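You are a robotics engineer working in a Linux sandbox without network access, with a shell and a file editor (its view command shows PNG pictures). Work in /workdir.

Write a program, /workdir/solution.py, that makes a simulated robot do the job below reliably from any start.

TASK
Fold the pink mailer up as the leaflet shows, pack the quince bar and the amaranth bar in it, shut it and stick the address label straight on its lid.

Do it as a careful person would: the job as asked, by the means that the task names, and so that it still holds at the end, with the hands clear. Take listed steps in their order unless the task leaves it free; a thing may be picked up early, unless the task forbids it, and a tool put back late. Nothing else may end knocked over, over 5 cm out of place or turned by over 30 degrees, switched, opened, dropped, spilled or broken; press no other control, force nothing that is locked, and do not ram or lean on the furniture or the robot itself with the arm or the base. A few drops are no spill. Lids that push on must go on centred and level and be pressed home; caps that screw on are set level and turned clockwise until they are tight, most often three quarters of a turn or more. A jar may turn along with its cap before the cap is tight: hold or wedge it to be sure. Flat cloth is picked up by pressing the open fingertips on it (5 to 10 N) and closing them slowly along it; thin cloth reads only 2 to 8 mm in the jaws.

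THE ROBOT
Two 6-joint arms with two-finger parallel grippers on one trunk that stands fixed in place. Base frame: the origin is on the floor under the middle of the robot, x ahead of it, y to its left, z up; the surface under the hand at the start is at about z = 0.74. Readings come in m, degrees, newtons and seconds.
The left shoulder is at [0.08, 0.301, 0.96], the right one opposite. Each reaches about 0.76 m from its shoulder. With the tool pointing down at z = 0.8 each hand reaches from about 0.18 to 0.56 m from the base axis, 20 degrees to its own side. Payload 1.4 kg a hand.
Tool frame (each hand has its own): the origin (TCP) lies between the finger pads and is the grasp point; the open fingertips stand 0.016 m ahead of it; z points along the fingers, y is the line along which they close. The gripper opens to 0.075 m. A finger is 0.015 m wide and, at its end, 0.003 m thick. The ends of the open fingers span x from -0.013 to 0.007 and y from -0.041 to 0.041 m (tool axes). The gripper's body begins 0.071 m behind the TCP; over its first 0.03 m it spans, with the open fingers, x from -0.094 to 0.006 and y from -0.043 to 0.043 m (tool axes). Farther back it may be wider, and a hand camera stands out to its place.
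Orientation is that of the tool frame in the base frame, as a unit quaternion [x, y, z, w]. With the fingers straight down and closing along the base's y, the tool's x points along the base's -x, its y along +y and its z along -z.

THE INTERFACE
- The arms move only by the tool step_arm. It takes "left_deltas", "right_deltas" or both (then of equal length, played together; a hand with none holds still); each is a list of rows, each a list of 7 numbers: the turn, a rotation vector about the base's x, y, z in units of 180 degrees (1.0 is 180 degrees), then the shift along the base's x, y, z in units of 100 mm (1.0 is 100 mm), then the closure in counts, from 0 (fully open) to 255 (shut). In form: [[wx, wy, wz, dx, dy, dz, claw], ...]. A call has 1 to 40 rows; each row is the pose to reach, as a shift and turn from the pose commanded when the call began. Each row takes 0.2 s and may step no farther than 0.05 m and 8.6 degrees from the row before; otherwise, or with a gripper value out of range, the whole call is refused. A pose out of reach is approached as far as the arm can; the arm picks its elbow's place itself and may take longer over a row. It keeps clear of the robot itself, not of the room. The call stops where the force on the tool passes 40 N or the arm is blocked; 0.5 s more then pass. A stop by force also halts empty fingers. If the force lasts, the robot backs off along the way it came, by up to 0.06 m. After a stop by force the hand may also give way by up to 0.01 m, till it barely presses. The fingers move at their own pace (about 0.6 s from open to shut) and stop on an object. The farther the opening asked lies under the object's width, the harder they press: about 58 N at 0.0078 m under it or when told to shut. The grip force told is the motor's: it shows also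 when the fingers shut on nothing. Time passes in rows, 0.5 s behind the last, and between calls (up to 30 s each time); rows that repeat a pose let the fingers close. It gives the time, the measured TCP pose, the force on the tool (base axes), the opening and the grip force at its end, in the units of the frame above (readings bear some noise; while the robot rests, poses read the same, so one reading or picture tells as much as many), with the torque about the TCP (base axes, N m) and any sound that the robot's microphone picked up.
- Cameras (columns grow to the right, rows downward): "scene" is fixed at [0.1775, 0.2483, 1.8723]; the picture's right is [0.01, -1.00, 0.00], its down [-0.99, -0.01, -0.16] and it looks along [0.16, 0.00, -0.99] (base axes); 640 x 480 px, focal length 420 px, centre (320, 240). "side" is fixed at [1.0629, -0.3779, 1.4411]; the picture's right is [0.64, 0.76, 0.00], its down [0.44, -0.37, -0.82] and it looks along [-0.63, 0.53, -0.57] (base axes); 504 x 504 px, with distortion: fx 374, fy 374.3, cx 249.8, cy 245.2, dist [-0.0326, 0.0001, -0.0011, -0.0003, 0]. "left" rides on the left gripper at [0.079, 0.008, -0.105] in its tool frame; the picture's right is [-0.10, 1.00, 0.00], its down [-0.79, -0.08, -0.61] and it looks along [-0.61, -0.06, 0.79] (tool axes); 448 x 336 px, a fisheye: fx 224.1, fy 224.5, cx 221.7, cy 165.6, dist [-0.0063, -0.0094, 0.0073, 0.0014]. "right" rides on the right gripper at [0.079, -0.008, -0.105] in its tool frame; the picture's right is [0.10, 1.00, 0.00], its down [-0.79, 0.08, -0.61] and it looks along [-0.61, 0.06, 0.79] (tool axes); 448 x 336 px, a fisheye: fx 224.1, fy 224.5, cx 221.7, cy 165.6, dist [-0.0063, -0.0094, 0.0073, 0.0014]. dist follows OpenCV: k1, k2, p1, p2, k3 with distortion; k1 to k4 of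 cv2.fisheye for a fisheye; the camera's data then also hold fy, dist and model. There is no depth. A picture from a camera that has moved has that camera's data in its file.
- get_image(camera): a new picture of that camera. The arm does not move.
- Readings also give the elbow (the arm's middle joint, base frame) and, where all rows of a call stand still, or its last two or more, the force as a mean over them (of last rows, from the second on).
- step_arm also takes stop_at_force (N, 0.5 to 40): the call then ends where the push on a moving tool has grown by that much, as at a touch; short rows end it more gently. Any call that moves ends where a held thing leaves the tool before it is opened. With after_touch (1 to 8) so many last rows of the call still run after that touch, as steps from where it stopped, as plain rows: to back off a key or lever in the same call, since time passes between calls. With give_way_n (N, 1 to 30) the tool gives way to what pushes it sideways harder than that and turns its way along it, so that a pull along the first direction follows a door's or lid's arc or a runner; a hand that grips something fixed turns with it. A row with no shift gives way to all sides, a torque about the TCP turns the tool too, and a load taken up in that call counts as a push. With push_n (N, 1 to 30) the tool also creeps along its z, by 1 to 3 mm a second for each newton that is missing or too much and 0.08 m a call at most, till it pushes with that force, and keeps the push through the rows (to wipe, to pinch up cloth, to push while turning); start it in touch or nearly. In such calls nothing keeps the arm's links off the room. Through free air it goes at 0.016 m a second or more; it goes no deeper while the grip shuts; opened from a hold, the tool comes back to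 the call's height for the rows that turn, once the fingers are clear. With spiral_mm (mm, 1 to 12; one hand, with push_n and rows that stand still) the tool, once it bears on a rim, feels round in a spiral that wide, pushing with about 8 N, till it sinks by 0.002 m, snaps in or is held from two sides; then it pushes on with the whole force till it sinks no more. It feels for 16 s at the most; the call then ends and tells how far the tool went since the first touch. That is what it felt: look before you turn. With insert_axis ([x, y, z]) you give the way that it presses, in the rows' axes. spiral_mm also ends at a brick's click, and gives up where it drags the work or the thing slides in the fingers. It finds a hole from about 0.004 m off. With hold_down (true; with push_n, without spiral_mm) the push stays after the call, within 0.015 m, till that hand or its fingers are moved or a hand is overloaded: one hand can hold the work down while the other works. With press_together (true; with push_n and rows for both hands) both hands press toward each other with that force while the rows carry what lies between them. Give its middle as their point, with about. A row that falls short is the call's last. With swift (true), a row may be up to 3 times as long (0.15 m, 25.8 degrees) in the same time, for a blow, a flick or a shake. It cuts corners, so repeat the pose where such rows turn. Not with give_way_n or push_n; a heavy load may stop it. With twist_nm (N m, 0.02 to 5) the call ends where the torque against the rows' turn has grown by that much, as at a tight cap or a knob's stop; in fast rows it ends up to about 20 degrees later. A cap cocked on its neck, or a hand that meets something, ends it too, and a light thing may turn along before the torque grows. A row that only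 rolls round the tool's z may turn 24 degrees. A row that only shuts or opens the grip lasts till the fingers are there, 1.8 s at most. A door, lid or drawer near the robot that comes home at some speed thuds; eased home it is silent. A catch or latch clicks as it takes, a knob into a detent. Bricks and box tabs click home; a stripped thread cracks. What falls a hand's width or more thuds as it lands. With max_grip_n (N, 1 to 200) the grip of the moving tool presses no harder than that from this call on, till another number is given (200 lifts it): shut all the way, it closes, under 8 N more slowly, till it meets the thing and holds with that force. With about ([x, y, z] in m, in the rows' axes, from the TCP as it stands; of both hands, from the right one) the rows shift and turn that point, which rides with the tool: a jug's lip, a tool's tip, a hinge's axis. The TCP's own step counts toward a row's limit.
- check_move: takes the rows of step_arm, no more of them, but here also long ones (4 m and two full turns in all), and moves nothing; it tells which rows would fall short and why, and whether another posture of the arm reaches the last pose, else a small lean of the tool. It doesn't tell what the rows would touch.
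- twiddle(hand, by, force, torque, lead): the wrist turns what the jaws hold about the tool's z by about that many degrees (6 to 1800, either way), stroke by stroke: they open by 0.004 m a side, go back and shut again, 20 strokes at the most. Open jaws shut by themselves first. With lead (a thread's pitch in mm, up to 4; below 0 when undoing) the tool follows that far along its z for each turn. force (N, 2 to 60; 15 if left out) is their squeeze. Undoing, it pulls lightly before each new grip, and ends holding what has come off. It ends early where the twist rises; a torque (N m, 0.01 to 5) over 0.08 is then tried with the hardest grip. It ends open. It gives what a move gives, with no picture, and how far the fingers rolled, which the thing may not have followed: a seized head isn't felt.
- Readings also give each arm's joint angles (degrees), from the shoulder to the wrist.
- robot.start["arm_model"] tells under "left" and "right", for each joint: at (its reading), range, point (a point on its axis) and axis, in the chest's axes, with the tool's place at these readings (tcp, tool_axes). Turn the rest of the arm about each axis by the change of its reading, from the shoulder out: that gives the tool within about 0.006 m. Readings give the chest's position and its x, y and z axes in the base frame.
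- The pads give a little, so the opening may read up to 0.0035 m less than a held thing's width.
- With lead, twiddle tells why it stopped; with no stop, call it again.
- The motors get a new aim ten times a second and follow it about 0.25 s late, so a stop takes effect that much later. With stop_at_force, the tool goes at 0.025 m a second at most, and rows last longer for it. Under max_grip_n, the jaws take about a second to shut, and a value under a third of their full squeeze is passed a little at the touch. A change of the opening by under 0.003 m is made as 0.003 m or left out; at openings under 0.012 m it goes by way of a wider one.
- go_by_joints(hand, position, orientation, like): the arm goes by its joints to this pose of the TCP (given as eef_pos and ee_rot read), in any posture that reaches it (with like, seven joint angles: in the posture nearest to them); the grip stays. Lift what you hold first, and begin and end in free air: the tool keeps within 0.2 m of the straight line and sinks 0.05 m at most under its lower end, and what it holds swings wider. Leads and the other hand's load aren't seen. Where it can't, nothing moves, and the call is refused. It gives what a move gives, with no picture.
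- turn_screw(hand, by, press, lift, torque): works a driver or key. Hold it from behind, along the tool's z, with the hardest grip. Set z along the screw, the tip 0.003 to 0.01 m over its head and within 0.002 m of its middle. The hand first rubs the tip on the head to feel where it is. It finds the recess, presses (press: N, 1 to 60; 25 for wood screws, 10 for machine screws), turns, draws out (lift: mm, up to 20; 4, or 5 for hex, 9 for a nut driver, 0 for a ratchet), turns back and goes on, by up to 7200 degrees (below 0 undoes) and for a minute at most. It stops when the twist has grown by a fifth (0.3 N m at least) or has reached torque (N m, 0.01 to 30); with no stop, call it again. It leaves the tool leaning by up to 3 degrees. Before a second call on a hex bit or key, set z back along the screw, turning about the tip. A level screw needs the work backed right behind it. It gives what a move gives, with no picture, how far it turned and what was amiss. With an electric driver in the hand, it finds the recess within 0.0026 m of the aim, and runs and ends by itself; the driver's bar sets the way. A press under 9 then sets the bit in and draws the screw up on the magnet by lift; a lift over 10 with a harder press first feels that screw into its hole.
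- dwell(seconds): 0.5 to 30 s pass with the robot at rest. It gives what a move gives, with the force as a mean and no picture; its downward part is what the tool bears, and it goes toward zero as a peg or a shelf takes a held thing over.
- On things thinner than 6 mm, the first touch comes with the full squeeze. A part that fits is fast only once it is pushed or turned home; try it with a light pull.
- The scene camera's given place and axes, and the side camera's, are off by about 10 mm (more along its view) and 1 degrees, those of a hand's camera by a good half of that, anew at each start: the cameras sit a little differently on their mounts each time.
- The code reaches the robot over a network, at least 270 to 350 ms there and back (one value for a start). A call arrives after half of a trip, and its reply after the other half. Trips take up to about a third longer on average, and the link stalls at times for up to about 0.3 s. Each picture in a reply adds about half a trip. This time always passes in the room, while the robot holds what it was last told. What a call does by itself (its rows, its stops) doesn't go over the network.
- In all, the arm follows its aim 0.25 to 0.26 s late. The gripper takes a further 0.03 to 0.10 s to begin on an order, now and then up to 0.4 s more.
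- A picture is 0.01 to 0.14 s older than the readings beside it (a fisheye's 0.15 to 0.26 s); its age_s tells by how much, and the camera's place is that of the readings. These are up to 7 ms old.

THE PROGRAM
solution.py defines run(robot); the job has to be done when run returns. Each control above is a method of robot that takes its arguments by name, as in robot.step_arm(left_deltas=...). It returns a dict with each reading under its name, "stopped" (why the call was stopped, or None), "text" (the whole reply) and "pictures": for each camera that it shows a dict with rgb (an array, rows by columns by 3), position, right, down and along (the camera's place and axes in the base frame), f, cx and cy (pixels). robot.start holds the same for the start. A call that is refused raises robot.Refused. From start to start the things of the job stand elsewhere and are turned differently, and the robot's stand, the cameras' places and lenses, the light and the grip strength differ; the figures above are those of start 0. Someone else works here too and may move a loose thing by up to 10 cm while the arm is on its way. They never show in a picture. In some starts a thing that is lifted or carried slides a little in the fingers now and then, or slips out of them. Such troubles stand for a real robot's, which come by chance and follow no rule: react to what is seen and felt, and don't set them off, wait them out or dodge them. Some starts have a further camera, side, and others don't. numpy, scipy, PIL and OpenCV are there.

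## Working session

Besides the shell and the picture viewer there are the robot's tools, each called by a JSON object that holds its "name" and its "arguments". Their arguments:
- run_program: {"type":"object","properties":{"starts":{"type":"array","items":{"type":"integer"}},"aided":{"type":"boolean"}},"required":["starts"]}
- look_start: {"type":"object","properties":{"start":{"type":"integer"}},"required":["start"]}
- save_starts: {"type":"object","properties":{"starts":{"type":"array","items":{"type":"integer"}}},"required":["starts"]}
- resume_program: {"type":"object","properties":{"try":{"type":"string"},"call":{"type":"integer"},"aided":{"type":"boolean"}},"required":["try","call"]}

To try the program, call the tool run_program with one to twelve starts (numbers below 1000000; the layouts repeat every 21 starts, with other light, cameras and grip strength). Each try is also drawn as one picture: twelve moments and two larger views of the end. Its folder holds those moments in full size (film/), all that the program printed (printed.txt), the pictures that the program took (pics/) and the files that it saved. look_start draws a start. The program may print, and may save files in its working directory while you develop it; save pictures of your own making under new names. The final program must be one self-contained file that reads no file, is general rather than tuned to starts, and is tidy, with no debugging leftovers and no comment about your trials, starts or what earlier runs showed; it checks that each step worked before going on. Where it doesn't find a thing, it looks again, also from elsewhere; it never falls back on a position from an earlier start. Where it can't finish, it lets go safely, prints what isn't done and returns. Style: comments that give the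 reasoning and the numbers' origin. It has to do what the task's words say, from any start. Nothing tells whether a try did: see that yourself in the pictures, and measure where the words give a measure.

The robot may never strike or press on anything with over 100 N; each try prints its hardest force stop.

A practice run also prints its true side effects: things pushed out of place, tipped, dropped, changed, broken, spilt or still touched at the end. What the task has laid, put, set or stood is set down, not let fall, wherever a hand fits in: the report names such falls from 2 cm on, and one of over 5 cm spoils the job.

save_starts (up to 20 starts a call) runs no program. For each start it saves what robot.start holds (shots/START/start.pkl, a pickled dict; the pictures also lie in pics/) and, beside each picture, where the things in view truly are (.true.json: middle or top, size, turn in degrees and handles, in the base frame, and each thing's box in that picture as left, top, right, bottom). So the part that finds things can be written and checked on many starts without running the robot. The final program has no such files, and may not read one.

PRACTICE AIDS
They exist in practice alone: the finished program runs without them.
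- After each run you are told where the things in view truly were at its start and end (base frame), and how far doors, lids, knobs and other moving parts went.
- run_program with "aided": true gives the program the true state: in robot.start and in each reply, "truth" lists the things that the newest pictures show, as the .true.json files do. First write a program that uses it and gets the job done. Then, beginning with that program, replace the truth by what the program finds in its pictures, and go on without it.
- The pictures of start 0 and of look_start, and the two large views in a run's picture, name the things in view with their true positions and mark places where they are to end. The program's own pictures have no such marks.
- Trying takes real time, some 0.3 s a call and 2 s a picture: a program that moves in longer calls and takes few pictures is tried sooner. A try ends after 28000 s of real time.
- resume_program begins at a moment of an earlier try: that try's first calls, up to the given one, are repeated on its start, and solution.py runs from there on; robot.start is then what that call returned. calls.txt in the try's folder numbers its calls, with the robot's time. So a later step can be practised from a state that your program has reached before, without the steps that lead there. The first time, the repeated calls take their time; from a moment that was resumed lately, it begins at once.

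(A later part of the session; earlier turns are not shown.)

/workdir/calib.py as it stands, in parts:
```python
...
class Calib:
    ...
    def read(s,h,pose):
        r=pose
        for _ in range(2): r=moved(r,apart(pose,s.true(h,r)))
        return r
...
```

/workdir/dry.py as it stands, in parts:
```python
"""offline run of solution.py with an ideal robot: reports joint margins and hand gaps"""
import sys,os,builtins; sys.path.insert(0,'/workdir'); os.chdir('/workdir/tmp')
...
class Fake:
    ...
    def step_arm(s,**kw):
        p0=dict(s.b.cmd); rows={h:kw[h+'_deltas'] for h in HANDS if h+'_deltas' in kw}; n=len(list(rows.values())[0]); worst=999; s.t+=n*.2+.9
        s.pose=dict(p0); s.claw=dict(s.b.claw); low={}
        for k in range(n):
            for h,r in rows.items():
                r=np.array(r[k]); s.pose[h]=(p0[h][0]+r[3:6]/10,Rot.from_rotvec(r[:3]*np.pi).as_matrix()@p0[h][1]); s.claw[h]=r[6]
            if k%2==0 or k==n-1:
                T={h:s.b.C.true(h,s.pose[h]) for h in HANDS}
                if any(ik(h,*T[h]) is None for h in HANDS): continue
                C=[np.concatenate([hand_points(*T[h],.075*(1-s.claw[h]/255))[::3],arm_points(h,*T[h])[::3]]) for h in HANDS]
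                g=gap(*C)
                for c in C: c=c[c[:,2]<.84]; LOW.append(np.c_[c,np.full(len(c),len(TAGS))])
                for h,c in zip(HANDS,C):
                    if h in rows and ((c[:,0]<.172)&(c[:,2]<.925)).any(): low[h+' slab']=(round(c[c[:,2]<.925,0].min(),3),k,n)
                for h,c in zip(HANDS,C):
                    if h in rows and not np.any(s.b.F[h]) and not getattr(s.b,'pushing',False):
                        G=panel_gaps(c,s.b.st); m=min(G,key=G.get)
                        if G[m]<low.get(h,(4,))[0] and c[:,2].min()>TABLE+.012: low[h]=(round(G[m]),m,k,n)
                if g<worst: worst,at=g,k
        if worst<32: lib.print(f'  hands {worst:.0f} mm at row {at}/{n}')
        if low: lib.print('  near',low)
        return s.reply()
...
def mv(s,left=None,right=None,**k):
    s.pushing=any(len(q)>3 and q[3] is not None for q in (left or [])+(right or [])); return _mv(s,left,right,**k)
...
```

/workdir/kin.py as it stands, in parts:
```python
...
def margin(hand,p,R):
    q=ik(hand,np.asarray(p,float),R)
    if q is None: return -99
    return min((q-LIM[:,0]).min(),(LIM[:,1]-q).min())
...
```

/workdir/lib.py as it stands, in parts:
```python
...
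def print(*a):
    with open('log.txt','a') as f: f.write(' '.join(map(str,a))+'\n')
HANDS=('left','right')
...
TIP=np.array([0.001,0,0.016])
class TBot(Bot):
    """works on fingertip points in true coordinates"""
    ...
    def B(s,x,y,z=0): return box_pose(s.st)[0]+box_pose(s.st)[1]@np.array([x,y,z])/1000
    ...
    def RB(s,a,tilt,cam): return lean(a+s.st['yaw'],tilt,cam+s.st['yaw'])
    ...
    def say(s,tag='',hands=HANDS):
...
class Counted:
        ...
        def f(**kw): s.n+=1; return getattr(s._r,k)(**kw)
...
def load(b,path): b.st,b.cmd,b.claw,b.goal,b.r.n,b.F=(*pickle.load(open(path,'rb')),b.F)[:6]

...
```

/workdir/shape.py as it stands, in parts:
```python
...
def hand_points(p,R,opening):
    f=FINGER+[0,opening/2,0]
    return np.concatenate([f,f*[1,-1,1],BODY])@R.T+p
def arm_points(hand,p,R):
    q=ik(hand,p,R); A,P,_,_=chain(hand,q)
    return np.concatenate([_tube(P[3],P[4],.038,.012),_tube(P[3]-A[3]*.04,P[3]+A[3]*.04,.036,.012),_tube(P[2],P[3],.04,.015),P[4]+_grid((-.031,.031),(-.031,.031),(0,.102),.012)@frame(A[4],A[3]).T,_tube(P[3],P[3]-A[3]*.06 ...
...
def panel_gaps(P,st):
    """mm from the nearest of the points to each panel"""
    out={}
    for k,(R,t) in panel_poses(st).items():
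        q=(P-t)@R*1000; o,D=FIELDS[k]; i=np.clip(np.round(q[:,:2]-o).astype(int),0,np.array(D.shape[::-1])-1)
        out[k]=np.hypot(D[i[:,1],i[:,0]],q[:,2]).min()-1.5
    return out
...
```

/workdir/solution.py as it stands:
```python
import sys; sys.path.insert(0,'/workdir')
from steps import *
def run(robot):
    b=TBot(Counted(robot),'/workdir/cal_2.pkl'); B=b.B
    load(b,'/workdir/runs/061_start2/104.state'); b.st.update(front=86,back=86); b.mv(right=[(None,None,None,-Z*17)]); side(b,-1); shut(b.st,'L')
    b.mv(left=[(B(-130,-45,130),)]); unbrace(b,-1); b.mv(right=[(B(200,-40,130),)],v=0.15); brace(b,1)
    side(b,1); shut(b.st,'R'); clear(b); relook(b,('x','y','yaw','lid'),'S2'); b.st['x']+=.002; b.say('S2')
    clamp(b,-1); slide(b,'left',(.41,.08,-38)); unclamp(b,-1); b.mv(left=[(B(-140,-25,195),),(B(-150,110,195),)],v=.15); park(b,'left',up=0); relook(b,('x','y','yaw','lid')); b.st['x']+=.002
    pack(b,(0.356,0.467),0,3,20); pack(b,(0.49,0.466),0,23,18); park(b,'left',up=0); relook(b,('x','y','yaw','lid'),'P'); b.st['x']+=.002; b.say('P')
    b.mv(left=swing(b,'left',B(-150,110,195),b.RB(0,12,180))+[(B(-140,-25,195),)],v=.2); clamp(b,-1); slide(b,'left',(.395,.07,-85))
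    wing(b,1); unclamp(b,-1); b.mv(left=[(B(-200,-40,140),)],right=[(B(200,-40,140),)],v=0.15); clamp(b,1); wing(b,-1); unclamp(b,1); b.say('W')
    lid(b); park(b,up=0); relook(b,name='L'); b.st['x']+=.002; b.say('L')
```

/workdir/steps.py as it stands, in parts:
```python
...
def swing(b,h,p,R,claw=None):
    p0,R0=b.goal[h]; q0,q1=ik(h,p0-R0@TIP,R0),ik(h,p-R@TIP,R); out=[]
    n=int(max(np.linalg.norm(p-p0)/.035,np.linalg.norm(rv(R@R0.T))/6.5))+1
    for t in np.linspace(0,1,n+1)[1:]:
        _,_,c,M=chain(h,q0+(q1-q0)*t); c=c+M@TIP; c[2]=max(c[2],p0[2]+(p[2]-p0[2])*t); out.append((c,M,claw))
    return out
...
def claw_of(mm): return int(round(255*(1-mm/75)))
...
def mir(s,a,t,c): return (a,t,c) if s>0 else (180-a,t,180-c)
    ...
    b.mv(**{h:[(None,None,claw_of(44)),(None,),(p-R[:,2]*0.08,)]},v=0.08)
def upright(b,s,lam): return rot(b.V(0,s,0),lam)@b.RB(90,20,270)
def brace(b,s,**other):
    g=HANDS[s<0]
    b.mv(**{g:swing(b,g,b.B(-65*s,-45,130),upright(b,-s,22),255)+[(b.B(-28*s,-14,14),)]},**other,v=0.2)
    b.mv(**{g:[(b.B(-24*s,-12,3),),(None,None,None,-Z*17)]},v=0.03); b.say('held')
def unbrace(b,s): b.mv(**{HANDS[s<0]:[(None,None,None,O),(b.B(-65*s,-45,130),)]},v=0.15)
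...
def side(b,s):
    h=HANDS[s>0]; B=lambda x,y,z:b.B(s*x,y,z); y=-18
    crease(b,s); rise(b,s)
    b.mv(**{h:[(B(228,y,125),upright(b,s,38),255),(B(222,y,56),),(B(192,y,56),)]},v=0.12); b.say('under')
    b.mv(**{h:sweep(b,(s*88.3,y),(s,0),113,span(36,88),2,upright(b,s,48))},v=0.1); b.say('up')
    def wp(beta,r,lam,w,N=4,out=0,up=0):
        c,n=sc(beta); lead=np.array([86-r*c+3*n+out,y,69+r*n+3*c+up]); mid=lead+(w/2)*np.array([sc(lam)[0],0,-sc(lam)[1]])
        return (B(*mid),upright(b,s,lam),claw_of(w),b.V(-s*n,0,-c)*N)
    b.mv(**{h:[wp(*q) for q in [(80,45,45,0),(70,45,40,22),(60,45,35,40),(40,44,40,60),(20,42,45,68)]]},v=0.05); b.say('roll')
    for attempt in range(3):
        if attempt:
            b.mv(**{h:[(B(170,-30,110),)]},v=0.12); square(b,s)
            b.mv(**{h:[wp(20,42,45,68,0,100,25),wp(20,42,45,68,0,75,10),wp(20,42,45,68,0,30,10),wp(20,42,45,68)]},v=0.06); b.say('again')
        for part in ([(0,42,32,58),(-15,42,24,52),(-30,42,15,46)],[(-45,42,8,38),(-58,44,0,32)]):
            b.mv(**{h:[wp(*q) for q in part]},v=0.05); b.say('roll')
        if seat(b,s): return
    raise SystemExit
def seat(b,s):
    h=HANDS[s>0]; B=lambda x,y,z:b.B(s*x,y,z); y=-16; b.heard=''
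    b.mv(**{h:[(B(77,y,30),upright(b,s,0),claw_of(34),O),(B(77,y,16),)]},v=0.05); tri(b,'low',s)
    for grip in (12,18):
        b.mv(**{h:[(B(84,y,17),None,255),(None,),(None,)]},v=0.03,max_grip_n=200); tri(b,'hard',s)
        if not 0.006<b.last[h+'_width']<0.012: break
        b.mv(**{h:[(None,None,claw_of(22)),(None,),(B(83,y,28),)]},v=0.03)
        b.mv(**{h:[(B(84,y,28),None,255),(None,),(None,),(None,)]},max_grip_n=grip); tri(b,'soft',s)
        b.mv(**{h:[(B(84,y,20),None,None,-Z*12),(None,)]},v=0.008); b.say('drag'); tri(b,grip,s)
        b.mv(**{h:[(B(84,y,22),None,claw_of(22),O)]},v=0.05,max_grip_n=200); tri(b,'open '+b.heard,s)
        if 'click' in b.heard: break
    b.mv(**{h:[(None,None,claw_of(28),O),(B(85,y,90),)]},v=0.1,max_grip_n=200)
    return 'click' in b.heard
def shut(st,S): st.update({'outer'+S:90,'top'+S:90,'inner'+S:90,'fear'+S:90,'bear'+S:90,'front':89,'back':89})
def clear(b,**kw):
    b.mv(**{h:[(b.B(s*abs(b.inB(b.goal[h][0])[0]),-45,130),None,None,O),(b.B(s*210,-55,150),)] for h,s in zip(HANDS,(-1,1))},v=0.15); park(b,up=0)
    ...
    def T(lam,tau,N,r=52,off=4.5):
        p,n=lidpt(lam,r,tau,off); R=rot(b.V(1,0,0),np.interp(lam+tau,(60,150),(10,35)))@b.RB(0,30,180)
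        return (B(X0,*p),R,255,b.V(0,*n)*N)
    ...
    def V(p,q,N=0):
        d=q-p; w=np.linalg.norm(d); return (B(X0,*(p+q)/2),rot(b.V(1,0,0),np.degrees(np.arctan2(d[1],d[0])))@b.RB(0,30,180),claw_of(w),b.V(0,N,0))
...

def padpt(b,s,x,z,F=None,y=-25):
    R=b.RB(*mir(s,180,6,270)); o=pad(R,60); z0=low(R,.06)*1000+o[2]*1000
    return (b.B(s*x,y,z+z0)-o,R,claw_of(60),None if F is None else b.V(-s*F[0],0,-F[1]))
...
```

{"name": "resume_program", "arguments": {"try": "061_start2", "call": 104, "aided": true}}

```text
start 2: the program ran to its end; ended at 416 s after 43 calls; force stops 0; side effects: dulces box is still touched; picture: runs/064_start2/film.png
truly, at the start (base frame, m): pink mailer middle [0.375, -0.019, 0.741], turned -68.0 degrees; quince bar middle [0.354, 0.323, 0.75], turned 17.0 degrees; pink mailer inside top [0.378, -0.018, 0.743], turned -68.0 degrees; amaranth bar middle [0.543, 0.259, 0.749], turned -116.0 degrees; address label middle [0.458, -0.297, 0.815], turned -123.0 degrees; pink mailer front wall middle [0.296, -0.051, 0.741], turned to 0.0 degrees (shut 90.0, open 0.0); pink mailer right front ear middle [0.337, -0.15, 0.741], turned to -0.0 degrees (shut 90.0, open 0.0); pink mailer left inner wall middle [0.301, 0.163, 0.741], turned to -0.0 degrees (shut 90.0, open 0.0); pink mailer left wall top middle [0.315, 0.129, 0.741], turned to -0.0 degrees (shut 90.0, open 0.0); pink mailer right outer wall middle [0.421, -0.133, 0.741], turned to -0.0 degrees (shut 90.0, open 0.0); pink mailer left outer wall middle [0.329, 0.094, 0.741], turned to -0.0 degrees (shut 90.0, open 0.0); pink mailer right wall top middle [0.435, -0.167, 0.741], turned to -0.0 degrees (shut 90.0, open 0.0); pink mailer left back ear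 middle [0.412, 0.112, 0.741], turned to 0.0 degrees (shut 90.0, open 0.0); pink mailer left front ear middle [0.256, 0.049, 0.741], turned to -0.0 degrees (shut 90.0, open 0.0); pink mailer right inner wall middle [0.448, -0.201, 0.741], turned to -0.0 degrees (shut 90.0, open 0.0); pink mailer right back ear middle [0.493, -0.088, 0.741], turned to 0.0 degrees (shut 90.0, open 0.0)
truly, at the end (base frame, m): pink mailer middle [0.396, 0.103, 0.741], turned -93.0 degrees; quince bar middle [0.356, 0.467, 0.75], turned 0.0 degrees; pink mailer inside top [0.4, 0.102, 0.743], turned -93.0 degrees; amaranth bar middle [0.49, 0.466, 0.749], turned -180.0 degrees; address label middle [0.458, -0.297, 0.815], turned -123.0 degrees; pink mailer front wall middle [0.343, 0.106, 0.775], turned to 87.3 degrees (shut 90.0, open 0.0); pink mailer right front ear middle [0.36, 0.018, 0.775], turned to 85.5 degrees (shut 90.0, open 0.0); pink mailer left front ear middle [0.371, 0.19, 0.775], turned to 87.2 degrees (shut 90.0, open 0.0); pink mailer right back ear middle [0.423, 0.018, 0.776], turned to 96.3 degrees (shut 90.0, open 0.0); pink mailer back wall middle [0.45, 0.099, 0.776], turned to 85.3 degrees (shut 90.0, open 0.0); pink mailer left lid wing middle [0.456, 0.2, 0.859], turned to 19.4 degrees (shut 90.0, open 0.0); pink mailer left back ear middle [0.433, 0.185, 0.776], turned to 90.5 degrees (shut 90.0, open 0.0); pink mailer right outer wall middle [0.389, -0.02, 0.742], turned to 0.0 degrees (shut 90.0, open 0.0); pink mailer left outer wall middle [0.403, 0.225, 0.742], turned to 0.3 degrees (shut 90.0, open 0.0); pink mailer lid middle [0.458, 0.099, 0.859], turned to -1.1 degrees (shut 90.0, open 0.0); pink mailer right wall top middle [0.386, -0.057, 0.742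], turned to 0.1 degrees (shut 90.0, open 0.0)
truly, parts that move: pink mailer front wall turns from 90 (shut) to 0 (open) degrees: 0 at the start, 0 to 92.7 on the way, 87.3 at the end; pink mailer right front ear turns from 90 (shut) to 0 (open) degrees: -0 at the start, -0 to 85.6 on the way, 85.5 at the end; pink mailer left inner wall turns from 90 (shut) to 0 (open) degrees: -0 at the start, -0.4 to -0 on the way, -0.2 at the end; pink mailer left wall top turns from 90 (shut) to 0 (open) degrees: -0 at the start, -0.4 to -0 on the way, -0.2 at the end; pink mailer right outer wall turns from 90 (shut) to 0 (open) degrees: -0 at the start, -0 to 0.1 on the way, 0 at the end; pink mailer left outer wall turns from 90 (shut) to 0 (open) degrees: -0 at the start, -0 to 0.4 on the way, 0.3 at the end; pink mailer right wall top turns from 90 (shut) to 0 (open) degrees: -0 at the start, -0 to 0.1 on the way, 0.1 at the end; pink mailer left back ear turns from 90 (shut) to 0 (open) degrees: 0 at the start, 0 to 90.7 on the way, 90.5 at the end
```

```bash
cd /workdir; cat $(ls -d runs/* | tail -1)/log.txt | cut -c1-200 | head -7
```

```text
#108 edge l -197,-25,2 r 28,-16,2 front=88 Rfear=86 Rbear=96 back=86 Lfear=91 Lbear=91 
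#109 rise l -163,-27,60 r 30,-13,2 e6,-1,-1 back=75 box off 4,9 yaw -4 tilt 0
    [0.4, -0.4, -0.4] 87.6 74.9 0.0599 0.0
   rest [0.4, -0.4, -0.4] 87.6 74.3 0.0601 0.0
#113 rise l -57,-24,103 e8,1,0 r 32,-15,0 e8,-3,-3 Lwing=19 box off 4,9 yaw -4 tilt 0
    [0.4, None, None] 87.6 74.3 0.0601 0.1
#116 under l -191,-18,55 r 32,-15,0 e8,-3,-3 box off 3,9 yaw -4 tilt 0
```

```bash
cd /workdir; cat > tmp/t.py <<'E'
import sys; sys.path.insert(0,'/workdir')
from steps import *; import builtins; print=builtins.print
class B_: pass
b=TBot.__new__(TBot); b.st=pickle.load(open('/workdir/runs/061_start2/104.state','rb'))[0]; b.st.update(front=86,back=88)
for s in (-1,1):
  for x,z in [(228,0),(216,39),(208,48),(199,56),(190,61),(188,48),(160,72),(130,90),(95,100)]:
    h=HANDS[s>0]; p,R,_,_=padpt(b,s,x,z); p=p-R@TIP
    G=panel_gaps(hand_points(p,R,.06),b.st); A=panel_gaps(arm_points(h,p,R),b.st)
    print(s,x,z,{k:round(v) for k,v in G.items() if v<25 and k[:3] in('win','lid','tuc','bac')},{k:round(v) for k,v in A.items() if v<25})
E
python tmp/t.py
```

```text
-1 228 0 {'wingL': 22} {}
-1 216 39 {'wingL': 5} {}
-1 208 48 {'wingL': 4} {}
-1 199 56 {'wingL': 6} {}
-1 190 61 {'wingL': 8} {}
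-1 188 48 {'wingL': 0} {}
-1 160 72 {'lid': 8, 'tuck': 12, 'wingL': 8} {}
-1 130 90 {'lid': 11, 'tuck': 1, 'wingL': 16} {'tuck': 23}
-1 95 100 {'lid': 17, 'tuck': 1, 'wingL': 23} {'tuck': 24}
1 228 0 {'wingR': 22} {}
1 216 39 {'wingR': 5} {}
1 208 48 {'wingR': 4} {}
1 199 56 {'wingR': 6} {}
1 190 61 {'wingR': 8} {}
1 188 48 {'wingR': 0} {}
1 160 72 {'lid': 8, 'tuck': 12, 'wingR': 8} {'tuck': 14}
1 130 90 {'lid': 11, 'tuck': 1, 'wingR': 16} {'tuck': 17}
1 95 100 {'lid': 17, 'tuck': 1, 'wingR': 23} {}
```

```bash
cd /workdir; python - <<'E'
s=open('steps.py').read()
s=s.replace("def padpt(b,s,x,z,F=None,y=-25):\n    R=b.RB(*mir(s,180,6,270));","def padpt(b,s,x,z,F=None,y=-30):\n    R=rot(b.V(0,s,0),6)@b.RB(90,15,270);")
open('steps.py','w').write(s)
s=open('dry.py').read()
s=s.replace("if h in rows and not np.any(s.b.F[h]) and not getattr(s.b,'pushing',False):\n                        G=panel_gaps(c,s.b.st); m=min(G,key=G.get)","if h in rows:\n                        G=panel_gaps(c[np.linalg.norm(c-T[h][0],axis=1)>(.06 if np.any(s.b.F[h]) or getattr(s.b,'pushing',False) else 0)],s.b.st); m=min(G,key=G.get)")
open('dry.py','w').write(s)
E
python tmp/t.py; python dry.py | cut -c1-200 | tr '\n' ' ' | sed 's/  */ /g; s/near //g'
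```

```text
-1 228 0 {} {}
-1 216 39 {} {}
-1 208 48 {} {}
-1 199 56 {} {}
-1 190 61 {} {}
-1 188 48 {'wingL': 25} {}
-1 160 72 {} {}
-1 130 90 {'tuck': 16} {}
-1 95 100 {'tuck': 16} {}
1 228 0 {} {}
1 216 39 {} {}
1 208 48 {} {}
1 199 56 {} {}
1 190 61 {} {}
1 188 48 {'wingR': 25} {}
1 160 72 {} {}
1 130 90 {'tuck': 16} {}
1 95 100 {'tuck': 16} {}
- edge | rise hands 31 mm at row 18/19 | rise | under | up | roll | roll {'left': (0, 'tuck', 1, 2)} | roll {'left': (-1, 'tuck', 0, 4)} {'left': (-1, 'tuck', 3, 4)} {'left': (-1, 'tuck', 2, 5)} {'left': (-1, 'tuck', 0, 5)} {'left': (-1, 'tuck', 2, 6)} | drag {'left': (-1, 'tuck', 0, 4)} {'left': (-1, 'tuck', 0, 5)} {'right': (3, 'tuck', 6, 11)} {'left': (0, 'tuck', 8, 9)} | held | edge | rise | rise | under | up | roll {'right': (2, 'tuck', 4, 5)} | roll hands 30 mm at row 1/2 {'right': (-1, 'tuck', 0, 2)} | roll hands 23 mm at row 3/4 {'right': (0, 'tuck', 0, 4)} hands 26 mm at row 0/4 {'right': (-1, 'fearR', 2, 4)} hands 28 mm at row 4/5 {'right': (1, 'tuck', 4, 5)} hands 28 mm at row 0/5 {'right': (-1, 'fearR', 2, 5)} hands 31 mm at row 0/6 {'right': (0, 'tuck', 2, 6)} | drag hands 30 mm at row 3/4 {'right': (1, 'tuck', 3, 4)} hands 30 mm at row 0/5 {'right': (1, 'tuck', 0, 5)} | S2 | clamp 0.009 | carried grip 0.009 0 | over | down [0. 0. 0.] {'left': (2, 'lid', 4, 20)} | out [] grip 0.009 0 | over | down [0. 0. 0.] {'left': (2, 'lid', 2, 19)} | out [] | P | clamp 0.009 {'left': (-1, 'tuck', 10, 11)} | carried {'right': (0, 'wingR', 2, 9)} | wing {'right': (2, 'lid', 5, 6)} | wing {'right': (2, 'tuck', 5, 6)} | wing 0.025 {'right': (-1, 'wingR', 8, 14)} | off {'right': (0, 'wingR', 4, 8)} | clamp 0.009 {'left': (0, 'wingL', 2, 9)} | wing {'left': (2, 'wingL', 5, 6)} | wing {'left': (1, 'tuck', 5, 6)} | wing 0.025 {'left':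 (-1, 'wingL', 8, 14)} | off {'right': (0, 'wingR', 2, 10)} | W | rim [0. 0. 0.] {'left': (-1, 'tuck', 8, 9)} | lid {'left': (-1, 'lid', 4, 5)} | lid {'left': (-1, 'tuck', 6, 24)} | free | tuck | edge | edge | edge | edge {'left': (-1, 'tuck', 22, 23)} | rest | vee | vee | vee | down | off | press [0. 0. 0.] | press [0. 0. 0.] | press [0. 0. 0.] {'left': (0, 'tuck', 5, 6)} | press | off | L time 330 
```

```bash
cd /workdir; cat > tmp/t.py <<'E'
import sys; sys.path.insert(0,'/workdir')
from steps import *; import builtins; print=builtins.print
b=TBot.__new__(TBot); b.st=dict(x=.387,y=.105,yaw=-90,front=88,back=88)
def G(h,p,R,op):
    p=p-R@TIP; G=panel_gaps(hand_points(p,R,op),b.st); A=panel_gaps(arm_points(h,p,R),b.st); f=lambda G:{k:round(v) for k,v in G.items() if v<22 and k[:3] in('win','lid','tuc','bac','fro')}
    return f(G),f(A),round(margin(h,p,R)),hand_points(p,R,op)[:,0].min().round(3)
for s in (-1,1):
  for l,y in ((20,-16),(26,-12),(30,-10)):
    for x,z in [(77,16),(84,28)]: print(s,l,x,z,G(HANDS[s>0],b.B(s*x,y,z),b.RB(90,l,270),.03))
for yaw in (-90,-81,-70):
  b.st.update(yaw=yaw,x=.395,y=.07)
  for l in (30,38): print(yaw,l,[G(HANDS[s>0],b.B(s*85,-26,52),b.RB(90,l,270),.01) for s in (-1,1)])
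E
python tmp/t.py
```

```text
-1 20 77 16 ({'front': 10, 'lid': 11, 'wingL': 11}, {'tuck': -1}, 46, np.float64(0.223))
-1 20 84 28 ({'front': 14, 'lid': 11, 'tuck': 21, 'wingL': 11}, {'tuck': -1}, 46, np.float64(0.223))
-1 26 77 16 ({'front': 7, 'lid': 19, 'wingL': 19}, {'tuck': -1}, 40, np.float64(0.216))
-1 26 84 28 ({'front': 13, 'lid': 20, 'wingL': 20}, {'tuck': 4}, 40, np.float64(0.216))
-1 30 77 16 ({'front': 4}, {'tuck': 11}, 36, np.float64(0.212))
-1 30 84 28 ({'front': 10}, {'tuck': 14}, 36, np.float64(0.212))
1 20 77 16 ({'front': 10, 'lid': 11, 'wingR': 11}, {'tuck': -1}, 57, np.float64(0.223))
1 20 84 28 ({'front': 14, 'lid': 11, 'tuck': 21, 'wingR': 11}, {'tuck': -1}, 56, np.float64(0.223))
1 26 77 16 ({'front': 7, 'lid': 19, 'wingR': 19}, {'tuck': 16}, 64, np.float64(0.216))
1 26 84 28 ({'front': 13, 'lid': 20, 'wingR': 20}, {'tuck': 16}, 63, np.float64(0.216))
1 30 77 16 ({'front': 4}, {}, 65, np.float64(0.212))
1 30 84 28 ({'front': 10}, {}, 65, np.float64(0.212))
-90 30 [({'front': 9}, {}, 40, np.float64(0.204)), ({'front': 9}, {}, 66, np.float64(0.204))]
-90 38 [({'front': 4}, {}, 32, np.float64(0.195)), ({'front': 4}, {}, 59, np.float64(0.195))]
-81 30 [({'front': 9}, {}, 40, np.float64(0.189)), ({'front': 9}, {}, 65, np.float64(0.216))]
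-81 38 [({'front': 4}, {}, 34, np.float64(0.18)), ({'front': 4}, {}, 56, np.float64(0.207))]
-70 30 [({'front': 9}, {}, 43, np.float64(0.178)), ({'front': 9}, {}, 65, np.float64(0.236))]
-70 38 [({'front': 4}, {}, 38, np.float64(0.169)), ({'front': 4}, {}, 56, np.float64(0.227))]
```

```bash
cd /workdir; python - <<'E'
s=open('steps.py').read()
s=s.replace("def upright(b,s,lam): return rot(b.V(0,s,0),lam)@b.RB(90,20,270)","def upright(b,s,lam,back=30): return rot(b.V(0,s,0),lam)@b.RB(90,back,270)")
s=s.replace("upright(b,-s,22),255)+[(b.B(-28*s,-14,14),)]","upright(b,-s,22,25),255)+[(b.B(-28*s,-8,14),)]").replace("b.B(-24*s,-12,3)","b.B(-24*s,-6,3)").replace("b.B(-65*s,-45,130)","b.B(-70*s,-55,130)")
s=s.replace("B=lambda x,y,z:b.B(s*x,y,z); y=-18\n","B=lambda x,y,z:b.B(s*x,y,z); y=-14\n").replace("y=-16; b.heard=''","y=-8; b.heard=''").replace("(B(85,y,90),)]},v=0.1,max_grip_n=200)","(B(85,y-32,90),)]},v=0.1,max_grip_n=200)")
open('steps.py','w').write(s)
s=open('solution.py').read()
s=s.replace("b.mv(right=[(None,None,None,-Z*17)]); ","unbrace(b,-1); brace(b,-1); ")
open('solution.py','w').write(s)
E
python dry.py | cut -c1-200 | tr '\n' ' ' | sed 's/  */ /g; s/near //g' | cut -c1-900; python tmp/low.py
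```

```text
- held | edge | rise hands 30 mm at row 18/19 | rise | under | up | roll | roll | roll {'left': (-1, 'fearL', 3, 4)} {'left': (1, 'fearL', 0, 5)} {'left': (-1, 'fearL', 4, 5)} | drag | held | edge | rise | rise | under | up | roll | roll | roll hands 25 mm at row 3/4 hands 29 mm at row 0/4 {'right': (-1, 'fearR', 2, 4)} hands 31 mm at row 4/5 {'right': (1, 'fearR', 0, 5)} hands 31 mm at row 0/5 {'right': (-1, 'fearR', 2, 5)} | drag | S2 | clamp 0.009 | carried grip 0.009 0 | over | down [0. 0. 0.] {'left': (2, 'lid', 4, 20)} | out [] grip 0.009 0 | over | down [0. 0. 0.] {'left': (2, 'lid', 2, 19)} | out [] | P | clamp 0.009 {'left': (-1, 'tuck', 10, 11)} | carried {'right': (0, 'wingR', 2, 9)} | wing {'right': (2, 'lid', 5, 6)} | wing {'right': (2, 'tuck', 5, 6)} | wing 0.025 {'right': (-1, 'wingR', 8, 14)} | off {'right': (0, 'wingR', 4, 8)} | clamp 0.009 {'left': (0, 'wingL', 2, 9)} |
```

{"name": "resume_program", "arguments": {"try": "061_start2", "call": 104, "aided": true}}

```text
start 2: the program ran to its end; ended at 490 s after 72 calls; force stops 1, the hardest at 47 N; side effects: dulces box left roll is still touched; picture: runs/065_start2/film.png
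truly, at the start (base frame, m): pink mailer middle [0.375, -0.019, 0.741], turned -68.0 degrees; quince bar middle [0.354, 0.323, 0.75], turned 17.0 degrees; pink mailer inside top [0.378, -0.018, 0.743], turned -68.0 degrees; amaranth bar middle [0.543, 0.259, 0.749], turned -116.0 degrees; address label middle [0.458, -0.297, 0.815], turned -123.0 degrees; pink mailer front wall middle [0.296, -0.051, 0.741], turned to 0.0 degrees (shut 90.0, open 0.0); pink mailer right front ear middle [0.337, -0.15, 0.741], turned to -0.0 degrees (shut 90.0, open 0.0); pink mailer left inner wall middle [0.301, 0.163, 0.741], turned to -0.0 degrees (shut 90.0, open 0.0); pink mailer left wall top middle [0.315, 0.129, 0.741], turned to -0.0 degrees (shut 90.0, open 0.0); pink mailer right outer wall middle [0.421, -0.133, 0.741], turned to -0.0 degrees (shut 90.0, open 0.0); pink mailer left outer wall middle [0.329, 0.094, 0.741], turned to -0.0 degrees (shut 90.0, open 0.0); pink mailer right wall top middle [0.435, -0.167, 0.741], turned to -0.0 degrees (shut 90.0, open 0.0); pink mailer left back ear middle [0.412, 0.112, 0.741], turned to 0.0 degrees (shut 90.0, open 0.0); pink mailer left front ear middle [0.256, 0.049, 0.741], turned to -0.0 degrees (shut 90.0, open 0.0); pink mailer right inner wall middle [0.448, -0.201, 0.741], turned to -0.0 degrees (shut 90.0, open 0.0); pink mailer right back ear middle [0.493, -0.088, 0.741], turned to 0.0 degrees (shut 90.0, open 0.0)
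truly, at the end (base frame, m): pink mailer middle [0.397, 0.109, 0.742], turned -90.0 degrees; quince bar middle [0.356, 0.467, 0.75], turned 0.0 degrees; pink mailer inside top [0.401, 0.109, 0.743], turned -90.0 degrees; amaranth bar middle [0.49, 0.466, 0.749], turned -180.0 degrees; address label middle [0.458, -0.297, 0.815], turned -123.0 degrees; pink mailer front wall middle [0.345, 0.108, 0.775], turned to 88.5 degrees (shut 90.0, open 0.0); pink mailer left inner wall middle [0.396, 0.19, 0.776], turned to 89.6 degrees (shut 90.0, open 0.0); pink mailer left front ear middle [0.367, 0.193, 0.775], turned to 90.2 degrees (shut 90.0, open 0.0); pink mailer left outer wall middle [0.396, 0.197, 0.776], turned to 90.4 degrees (shut 90.0, open 0.0); pink mailer right front ear middle [0.368, 0.022, 0.775], turned to 85.7 degrees (shut 90.0, open 0.0); pink mailer left wall top middle [0.396, 0.193, 0.809], turned to 89.8 degrees (shut 90.0, open 0.0); pink mailer back wall middle [0.449, 0.109, 0.776], turned to 89.6 degrees (shut 90.0, open 0.0); pink mailer right back ear middle [0.427, 0.027, 0.774], turned to 96.1 degrees (shut 90.0, open 0.0); pink mailer right lid wing middle [0.451, 0.007, 0.859], turned to -0.4 degrees (shut 90.0, open 0.0); pink mailer right outer wall middle [0.398, -0.014, 0.742], turned to 0.1 degrees (shut 90.0, open 0.0); pink mailer lid middle [0.45, 0.109, 0.859], turned to -0.9 degrees (shut 90.0, open 0.0)
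truly, parts that move: pink mailer front wall turns from 90 (shut) to 0 (open) degrees: 0 at the start, 0 to 89.6 on the way, 88.5 at the end; pink mailer right front ear turns from 90 (shut) to 0 (open) degrees: -0 at the start, -0 to 90.9 on the way, 85.7 at the end; pink mailer left inner wall turns from 90 (shut) to 0 (open) degrees: -0 at the start, -0 to 111.4 on the way, 89.6 at the end; pink mailer left wall top turns from 90 (shut) to 0 (open) degrees: -0 at the start, -0 to 99 on the way, 89.8 at the end; pink mailer right outer wall turns from 90 (shut) to 0 (open) degrees: -0 at the start, -0 to 0.7 on the way, 0.1 at the end; pink mailer left outer wall turns from 90 (shut) to 0 (open) degrees: -0 at the start, -0 to 90.4 on the way, 90.4 at the end; pink mailer right wall top turns from 90 (shut) to 0 (open) degrees: -0 at the start, -0.4 to 0.1 on the way, -0.1 at the end; pink mailer left back ear turns from 90 (shut) to 0 (open) degrees: 0 at the start, 0 to 90.8 on the way, 90.1 at the end
```

```bash
cd /workdir; cat $(ls -d runs/* | tail -1)/log.txt | cut -c1-170 | head -34
```

```text
#107 held l -169,-85,75 r 32,-12,-1 e8,-6,-4 front=88 Rfear=86 Rbear=96 back=86 Lfear=91 Lbear=91 
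#110 edge l -199,-33,3 r 29,-11,2 e5,-5,-1 box off -0,5 yaw 0 tilt 0
#111 rise l -166,-34,63 e-6,-4,-3 r 29,-11,2 e5,-5,-1 Linner=16 Lwall top=43 box off -0,5 yaw 0 tilt 0
    [-0.0, 42.7, 16.3] 87.7 85.9 0.0605 1.8
   rest [0.0, 20.1, 3.2] 87.6 85.9 0.0601 0.0
#115 rise l -60,-30,105 e5,0,0 r 31,-12,0 e7,-6,-3 Linner=12 Louter=69 box off -1,5 yaw 0 tilt 0
    [68.9, 45.0, 12.1] 87.6 85.9 0.0601 0.1
#118 under l -190,-15,56 r 31,-12,0 e7,-6,-3 Linner=5 Lwall top=25 Louter=36 box off -1,5 yaw 0 tilt 0
#119 up l -94,-17,115 r 31,-12,0 e7,-6,-3 Linner=8 Lwall top=35 Louter=71 box off -1,5 yaw 0 tilt 0
#120 roll l -70,-19,59 e2,-5,-3 r 31,-12,0 e7,-6,-3 Lwall top=60 Linner=15 Louter=90 box off -1,5 yaw 0 tilt 0
#121 roll l -73,-21,40 e-3,-7,-4 r 31,-12,0 e7,-6,-3 Lwall top=99 Linner=28 box off -1,5 yaw 0 tilt 0
#122 roll l -81,-20,31 e-5,-6,-3 r 31,-12,0 e7,-6,-3 Linner=57 box off -1,5 yaw 0 tilt 0
   low [89.7, 98.2, 58.9] 87.7 86.1 0.0322 0.5
   hard [90.0, 68.7, 111.4] 87.7 86.2 0.0083 58.7
   soft [90.2, 69.6, 110.4] 87.7 86.2 0.0092 9.7
#127 drag l -85,-10,19 r 31,-12,0 e7,-6,-3 Linner=99 Lwall top=81 heard:click box off -1,5 yaw 0 tilt 0
   12 [90.2, 81.0, 99.3] 87.7 88.0 0.0094 10.6
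   open click [89.6, 80.8, 98.5] 87.8 88.1 0.0223 0.1
  stopped: stopped in row 8 (left hand): the force on the tool passed its limit at 47 N (the readings are from after the stop); the commanded pose is now the measured one
#134 held l -23,-4,11 r 202,-38,131 Linner=89 Lwall top=90 back=88 box off 1,9 yaw 0 tilt 0
#137 edge l -22,-9,11 e1,-5,1 r 195,-30,6 box off -0,9 yaw 1 tilt 0
#138 rise l -22,-9,11 e1,-5,1 r 158,-30,64 box off -0,9 yaw 1 tilt 0
    [0.7, -0.4, -0.2] 88.6 88.6 0.0599 0.1
   rest [0.5, -0.4, -0.2] 88.6 88.6 0.0599 0.1
#142 rise l -25,-8,10 r 56,-28,107 e-9,2,2 box off -0,9 yaw 1 tilt 0
    [None, None, None] 88.6 88.6 0.0599 0.1
#145 under l -25,-8,10 r 193,-16,56 box off -0,9 yaw 1 tilt 0
#146 up l -25,-8,10 r 93,-14,120 e-4,0,5 box off -0,9 yaw 1 tilt 0
#147 roll l -25,-8,10 r 77,-23,52 e6,-9,-10 box off -0,9 yaw 1 tilt 0
#148 roll l -25,-8,10 r 87,-23,35 e17,-9,-10 box off -0,9 yaw 1 tilt 0
#149 roll l -26,-8,10 r 93,-19,30 e17,-5,-4 box off 1,8 yaw 0 tilt 0
   low [0.3, -0.4, None] 88.3 88.7 0.0353 0.0
   hard [0.3, -0.4, None] 89.2 88.7 0.002 59.0
#155 back l -27,-8,9 r 79,41,27 e1,-14,-2 box off 5,-5 yaw -8 tilt 0
```

```bash
cd /workdir; sed -i 's/ and c\[:,2\].min()>TABLE+.012:/ and m!="base" and (c[:,2].min()>TABLE+.012 or np.any(s.b.F[h])):/' dry.py; cat > tmp/t.py <<'E'
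import sys; sys.path.insert(0,'/workdir')
from steps import *; import builtins; print=builtins.print
b=TBot.__new__(TBot); b.st=dict(x=.387,y=.105,yaw=-90,front=88,back=88); shut(b.st,'L'); shut(b.st,'R')
def cl(h,p,R,op): p=p-R@TIP; return np.concatenate([hand_points(p,R,op),arm_points(h,p,R)])
for s in (-1,1):
  h,g=HANDS[s>0],HANDS[s<0]
  W=[cKDTree(cl(h,b.B(s*x,y,z),upright(b,s,l),w)) for x,y,z,l,w in ((77,-8,16,0,.034),(77,-14,30,0,.032),(76,-14,35,8,.038),(84,-8,28,0,.01))]+[cKDTree(cl(h,*padpt(b,s,95,100)[:2],.06))]
  out=[]
  for x0 in (-30,-38,-46,-52):
    for lam in (0,5,10):
      for be,y in ((0,-30),(10,-25),(20,-12),(25,-6),(20,-18)):
        C=cl(g,b.B(s*x0,y,3),upright(b,-s,lam,be),0); G=panel_gaps(C,b.st); G.pop('base'); m=min(G,key=G.get)
        out.append((round(min(w.query(C)[0].min() for w in W)*1000),round(G[m]),m,x0,lam,be,y))
  print(s,[o for o in sorted(out,reverse=True) if o[1]>=3][:8])
E
python tmp/t.py
```

```text
-1 [(2, 4, 'tuck', -38, 5, 25, -6), (2, 4, 'tuck', -46, 5, 25, -6), (1, 6, 'tuck', -30, 0, 25, -6), (1, 6, 'tuck', -38, 0, 25, -6), (1, 5, 'innerR', -30, 5, 25, -6), (0, 5, 'tuck', -46, 0, 25, -6), (0, 4, 'tuck', -52, 0, 25, -6)]
1 []
```

```bash
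cd /workdir; cat > tmp/t.py <<'E'
import sys; sys.path.insert(0,'/workdir')
from steps import *; import builtins; print=builtins.print
b=TBot.__new__(TBot); b.st=dict(x=.387,y=.105,yaw=-90,front=90,back=88); shut(b.st,'L'); shut(b.st,'R')
def cl(h,p,R,op): p=p-R@TIP; return np.concatenate([hand_points(p,R,op),arm_points(h,p,R)])
for s in (-1,1):
  h,g=HANDS[s>0],HANDS[s<0]
  W=[cKDTree(cl(h,b.B(s*x,y,z),upright(b,s,l),w)) for x,y,z,l,w in ((77,-8,16,0,.034),(77,-14,30,0,.032),(76,-14,35,8,.038),(84,-8,28,0,.01))]+[cKDTree(cl(h,*padpt(b,s,95,100)[:2],.06))]
  for x0,z in ((-40,45),(-50,48)):
    for lam in (25,35,45):
        R=b.RB(*mir(s,0,lam,180)); p=b.B(s*x0,-51.5,z)
        C=cl(g,p,R,0.044); G=panel_gaps(C,b.st); G.pop('front'); m=min(G,key=G.get)
        print(s,x0,lam,[round(w.query(C)[0].min()*1000) for w in W],round(G[m]),m,round(margin(g,p-R@TIP,R)),C[:,2].min().round(3))
E
python tmp/t.py
```

```text
-1 -40 25 [4, 2, 21, 5, 7] 14 tuck 62 0.782
-1 -40 35 [26, 23, 52, 34, 34] 12 topR 65 0.782
-1 -40 45 [56, 53, 82, 65, 56] 5 topR 58 0.781
-1 -50 25 [6, 5, 30, 12, 17] 12 topR 62 0.785
-1 -50 35 [34, 31, 61, 43, 44] 6 topR 65 0.785
-1 -50 45 [67, 63, 92, 74, 65] 0 topR 57 0.784
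1 -40 25 [3, 6, 28, 9, 9] 0 tuck 47 0.782
1 -40 35 [8, 21, 46, 23, 34] 5 tuck 43 0.782
1 -40 45 [27, 36, 65, 41, 56] 5 topL 40 0.781
1 -50 25 [5, 8, 38, 14, 15] -1 tuck 46 0.785
1 -50 35 [14, 22, 52, 27, 44] 6 topL 43 0.785
1 -50 45 [32, 41, 70, 46, 65] 0 topL 40 0.784
```

```bash
cd /workdir; python - <<'E'
s=open('steps.py').read()
s=s.replace("upright(b,-s,22,25),255)+[(b.B(-28*s,-8,14),)]","upright(b,-s,8,20),255)+[(b.B(-38*s,-14,14),)]").replace("b.B(-24*s,-6,3)","b.B(-36*s,-12,3)").replace("b.B(-70*s,-55,130)","b.B(-55*s,-50,130)")
s+='''def steady(b,s):
    g=HANDS[s<0]; R=b.RB(*mir(s,0,46,180))
    b.mv(**{g:swing(b,g,b.B(-60*s,-62,125),R,claw_of(44))+[(b.B(-38*s,-54,85),)]},v=0.2)
    b.mv(**{g:[(b.B(-38*s,-52,50),),(None,None,255),(None,),(None,None,None,-Z*12)]},v=0.08); b.say('steady'); print(b.last[g+'_width'])
def unsteady(b,s):
    b.mv(**{HANDS[s<0]:[(None,None,None,O),(None,None,claw_of(36)),(None,),(b.B(-38*s,-54,85),),(b.B(-90*s,-62,125),),(b.B(-190*s,-50,135),)]},v=0.15)
'''
open('steps.py','w').write(s)
s=open('solution.py').read()
s=s.replace("unbrace(b,-1); brace(b,-1); ","unbrace(b,-1); steady(b,-1); ").replace("b.mv(left=[(B(-130,-45,130),)]); unbrace(b,-1); b.mv(right=[(B(200,-40,130),)],v=0.15); brace(b,1)","b.mv(left=[(B(-130,-45,130),)]); unsteady(b,-1); steady(b,1)").replace("shut(b.st,'R'); clear(b)","shut(b.st,'R'); b.mv(right=[(B(130,-45,130),)]); unsteady(b,1); clear(b)").replace("(.395,.07,-85)","(.395,.07,-81)")
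open('solution.py','w').write(s)
E
python dry.py | cut -c1-200 | tr '\n' ' ' | sed 's/  */ /g; s/near //g' | cut -c1-1100; python tmp/low.py
```

```text
 {'right': (-1, 'front', 0, 10)} | steady 0.009 | edge | rise | rise | under | up | roll | roll | roll {'left': (-1, 'fearL', 3, 4)} {'left': (1, 'fearL', 0, 5)} {'left': (-1, 'fearL', 4, 5)} | drag | steady 0.009 | edge | rise | rise | under | up | roll | roll | roll {'right': (-1, 'fearR', 2, 4)} {'right': (1, 'fearR', 0, 5)} {'right': (-1, 'fearR', 2, 5)} | drag low margin left 3 row 15/16 [ 18. 15. 114. 68. -42. 115.] low margin left -2 row 1/2 [ 22. 16. 110. 75. -41. 120.] low margin left 3 row 0/22 [ 23. 15. 109. 76. -39. 115.] | S2 | clamp 0.009 | carried grip 0.009 0 | over | down [0. 0. 0.] {'left': (2, 'lid', 4, 20)} | out [] grip 0.009 0 | over | down [0. 0. 0.] {'left': (2, 'lid', 2, 19)} | out [] | P | clamp 0.009 {'left': (3, 'wingL', 10, 11)} | carried {'right': (0, 'wingR', 2, 9)} | wing {'right': (2, 'lid', 5, 6)} | wing {'right': (2, 'tuck', 5, 6)} | wing 0.025 {'right': (-1, 'wingR', 8, 14)} | off {'left slab': (np.float64(0.17), 6, 9)} {'right': (0, 'wingR', 4, 8)} | clamp 0.009 {'left': (0, 'wingL', 2, 9)} | wing {'left': (2, 'wingL', 5, 6)} | wing {'left': (1, '
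```

```bash
cd /workdir; sed -i 's/(b.B(-190\*s,-50,135),)\]},v=0.15)/(b.B(-190*s,-45,135),upright(b,-s,15,10))]},v=0.15)/' steps.py; python dry.py | grep -E "margin|slab" | cut -c1-120
```

```text
  near {'left slab': (np.float64(0.17), 6, 9)}
```

{"name": "resume_program", "arguments": {"try": "061_start2", "call": 104, "aided": true}}

```text
start 2: the program ran to its end; ended at 452 s after 52 calls; force stops 0; side effects: dulces box front is still touched; dulces box right inner is still touched; picture: runs/066_start2/film.png
truly, at the start (base frame, m): pink mailer middle [0.375, -0.019, 0.741], turned -68.0 degrees; quince bar middle [0.354, 0.323, 0.75], turned 17.0 degrees; pink mailer inside top [0.378, -0.018, 0.743], turned -68.0 degrees; amaranth bar middle [0.543, 0.259, 0.749], turned -116.0 degrees; address label middle [0.458, -0.297, 0.815], turned -123.0 degrees; pink mailer front wall middle [0.296, -0.051, 0.741], turned to 0.0 degrees (shut 90.0, open 0.0); pink mailer right front ear middle [0.337, -0.15, 0.741], turned to -0.0 degrees (shut 90.0, open 0.0); pink mailer left inner wall middle [0.301, 0.163, 0.741], turned to -0.0 degrees (shut 90.0, open 0.0); pink mailer left wall top middle [0.315, 0.129, 0.741], turned to -0.0 degrees (shut 90.0, open 0.0); pink mailer right outer wall middle [0.421, -0.133, 0.741], turned to -0.0 degrees (shut 90.0, open 0.0); pink mailer left outer wall middle [0.329, 0.094, 0.741], turned to -0.0 degrees (shut 90.0, open 0.0); pink mailer right wall top middle [0.435, -0.167, 0.741], turned to -0.0 degrees (shut 90.0, open 0.0); pink mailer left back ear middle [0.412, 0.112, 0.741], turned to 0.0 degrees (shut 90.0, open 0.0); pink mailer left front ear middle [0.256, 0.049, 0.741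], turned to -0.0 degrees (shut 90.0, open 0.0); pink mailer right inner wall middle [0.448, -0.201, 0.741], turned to -0.0 degrees (shut 90.0, open 0.0); pink mailer right back ear middle [0.493, -0.088, 0.741], turned to 0.0 degrees (shut 90.0, open 0.0)
truly, at the end (base frame, m): pink mailer middle [0.406, 0.105, 0.741], turned -88.0 degrees; quince bar middle [0.356, 0.467, 0.75], turned 0.0 degrees; pink mailer inside top [0.41, 0.105, 0.743], turned -88.0 degrees; amaranth bar middle [0.49, 0.466, 0.749], turned -180.0 degrees; address label middle [0.458, -0.297, 0.815], turned -123.0 degrees; pink mailer left front ear middle [0.373, 0.189, 0.775], turned to 89.5 degrees (shut 90.0, open 0.0); pink mailer front wall middle [0.353, 0.103, 0.775], turned to 87.4 degrees (shut 90.0, open 0.0); pink mailer right front ear middle [0.379, 0.017, 0.775], turned to 85.7 degrees (shut 90.0, open 0.0); pink mailer left wall top middle [0.403, 0.19, 0.81], turned to 82.5 degrees (shut 90.0, open 0.0); pink mailer left inner wall middle [0.403, 0.186, 0.777], turned to 96.9 degrees (shut 90.0, open 0.0); pink mailer left outer wall middle [0.403, 0.193, 0.776], turned to 89.6 degrees (shut 90.0, open 0.0); pink mailer right inner wall middle [0.41, -0.021, 0.796], turned to 7.6 degrees (shut 90.0, open 0.0); pink mailer right outer wall middle [0.41, -0.015, 0.754], turned to 21.3 degrees (shut 90.0, open 0.0); pink mailer right wall top middle [0.411, -0.045, 0.769], turned to 103.5 degrees (shut 90.0, open 0.0); pink mailer right back ear middle [0.437, 0.023, 0.774], turned to 96.3 degrees (shut 90.0, open 0.0); pink mailer back wall middle [0.457, 0.107, 0.776], turned to 91.1 degrees (shut 90.0, open 0.0)
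truly, parts that move: pink mailer front wall turns from 90 (shut) to 0 (open) degrees: 0 at the start, 0 to 90.8 on the way, 87.4 at the end; pink mailer right front ear turns from 90 (shut) to 0 (open) degrees: -0 at the start, -0 to 90.5 on the way, 85.7 at the end; pink mailer left inner wall turns from 90 (shut) to 0 (open) degrees: -0 at the start, -0 to 107.6 on the way, 96.9 at the end; pink mailer left wall top turns from 90 (shut) to 0 (open) degrees: -0 at the start, -0 to 98 on the way, 82.5 at the end; pink mailer right outer wall turns from 90 (shut) to 0 (open) degrees: -0 at the start, -0 to 49.6 on the way, 21.3 at the end; pink mailer left outer wall turns from 90 (shut) to 0 (open) degrees: -0 at the start, -0 to 90.1 on the way, 89.6 at the end; pink mailer right wall top turns from 90 (shut) to 0 (open) degrees: -0 at the start, -0 to 105.4 on the way, 103.5 at the end; pink mailer left back ear turns from 90 (shut) to 0 (open) degrees: 0 at the start, 0 to 90.7 on the way, 89.5 at the end
```

```bash
cd /workdir; cat $(ls -d runs/* | tail -1)/log.txt | cut -c1-150 | head -40
```

```text
#107 steady l -169,-85,75 r 44,-53,48 e6,-1,-2 Rfear=86 front=90 Rbear=96 back=85 Lfear=91 
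0.0025
#110 edge l -197,-33,4 r 40,-54,49 Lbear=91 
#111 rise l -167,-34,63 e-7,-4,-3 r 40,-54,50 Linner=16 Lwall top=39 
    [1.4, 39.3, 15.7] 89.8 85.2 0.0605 1.1
   rest [0.2, 18.1, 2.5] 89.8 85.2 0.0603 0.0
#115 rise l -62,-30,105 r 42,-55,48 Linner=13 Lwall top=52 Louter=63 
    [62.6, 52.0, 12.8] 89.7 None 0.0605 0.4
#118 under l -189,-14,55 r 42,-55,48 Linner=5 Lwall top=26 Louter=32 
#119 up l -94,-17,115 r 42,-55,48 Linner=8 Lwall top=40 Louter=67 
#120 roll l -69,-20,61 e3,-6,-1 r 42,-55,48 Lwall top=61 Linner=14 Louter=89 
#121 roll l -74,-20,40 e-3,-6,-4 r 42,-55,48 Lwall top=98 Linner=30 
#122 roll l -82,-20,30 e-6,-6,-3 r 42,-55,48 Linner=61 
   low [89.0, 97.1, 57.9] 89.6 85.6 0.0353 0.3
   hard [89.9, 72.6, 107.6] 89.7 85.6 0.0085 57.4
   soft [89.9, 79.8, 100.5] 89.7 85.6 0.0088 34.8
#127 drag l -86,-11,21 r 42,-54,48 Linner=99 Lwall top=81 heard:click 
   12 [90.0, 81.4, 99.0] 89.6 87.6 0.0088 35.2
   open click [89.6, 82.1, 97.3] 89.7 88.3 0.0218 0.2
#133 steady l -38,-54,48 r 192,-45,137 back=88 
0.0025
#136 edge l -37,-54,49 r 196,-31,8 
#137 rise l -36,-54,49 r 173,-33,66 e13,-3,0 Rinner=15 Rwall top=29 Router=6 
    [6.2, 29.3, 15.0] 90.2 88.5 0.0605 1.5
   rest [-0.0, 11.1, -1.4] 90.1 88.5 0.0601 0.0
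#141 rise l -37,-54,48 r 63,-29,111 e-2,1,6 Rinner=10 Rwall top=71 
    [None, 70.7, 10.0] 90.1 None 0.0601 0.9
#144 under l -37,-54,48 r 194,-14,58 Rinner=1 Rwall top=39 Router=24 
#145 up l -37,-54,48 r 96,-13,120 e0,1,6 Rinner=7 Rwall top=66 Router=50 
#146 roll l -37,-54,48 r 80,-21,56 e9,-7,-6 Router=20 Rwall top=36 Rinner=0 
#147 roll l -37,-54,48 r 88,-22,37 e18,-8,-8 
#148 roll l -37,-54,48 r 98,-21,30 e22,-7,-4 
   low [19.9, 36.2, 0.3] 90.1 None 0.0353 0.1
   hard [19.9, 36.2, 0.3] 90.1 None 0.002 58.8
#154 back l -37,-56,48 r 82,50,30 Router=17 Rwall top=39 
#156 front l -38,-44,48 e0,8,-2 r 83,-66,45 e3,-7,3 Rinner=8 Router=21 Rwall top=104 box off -1,19 yaw 2 tilt 0
```

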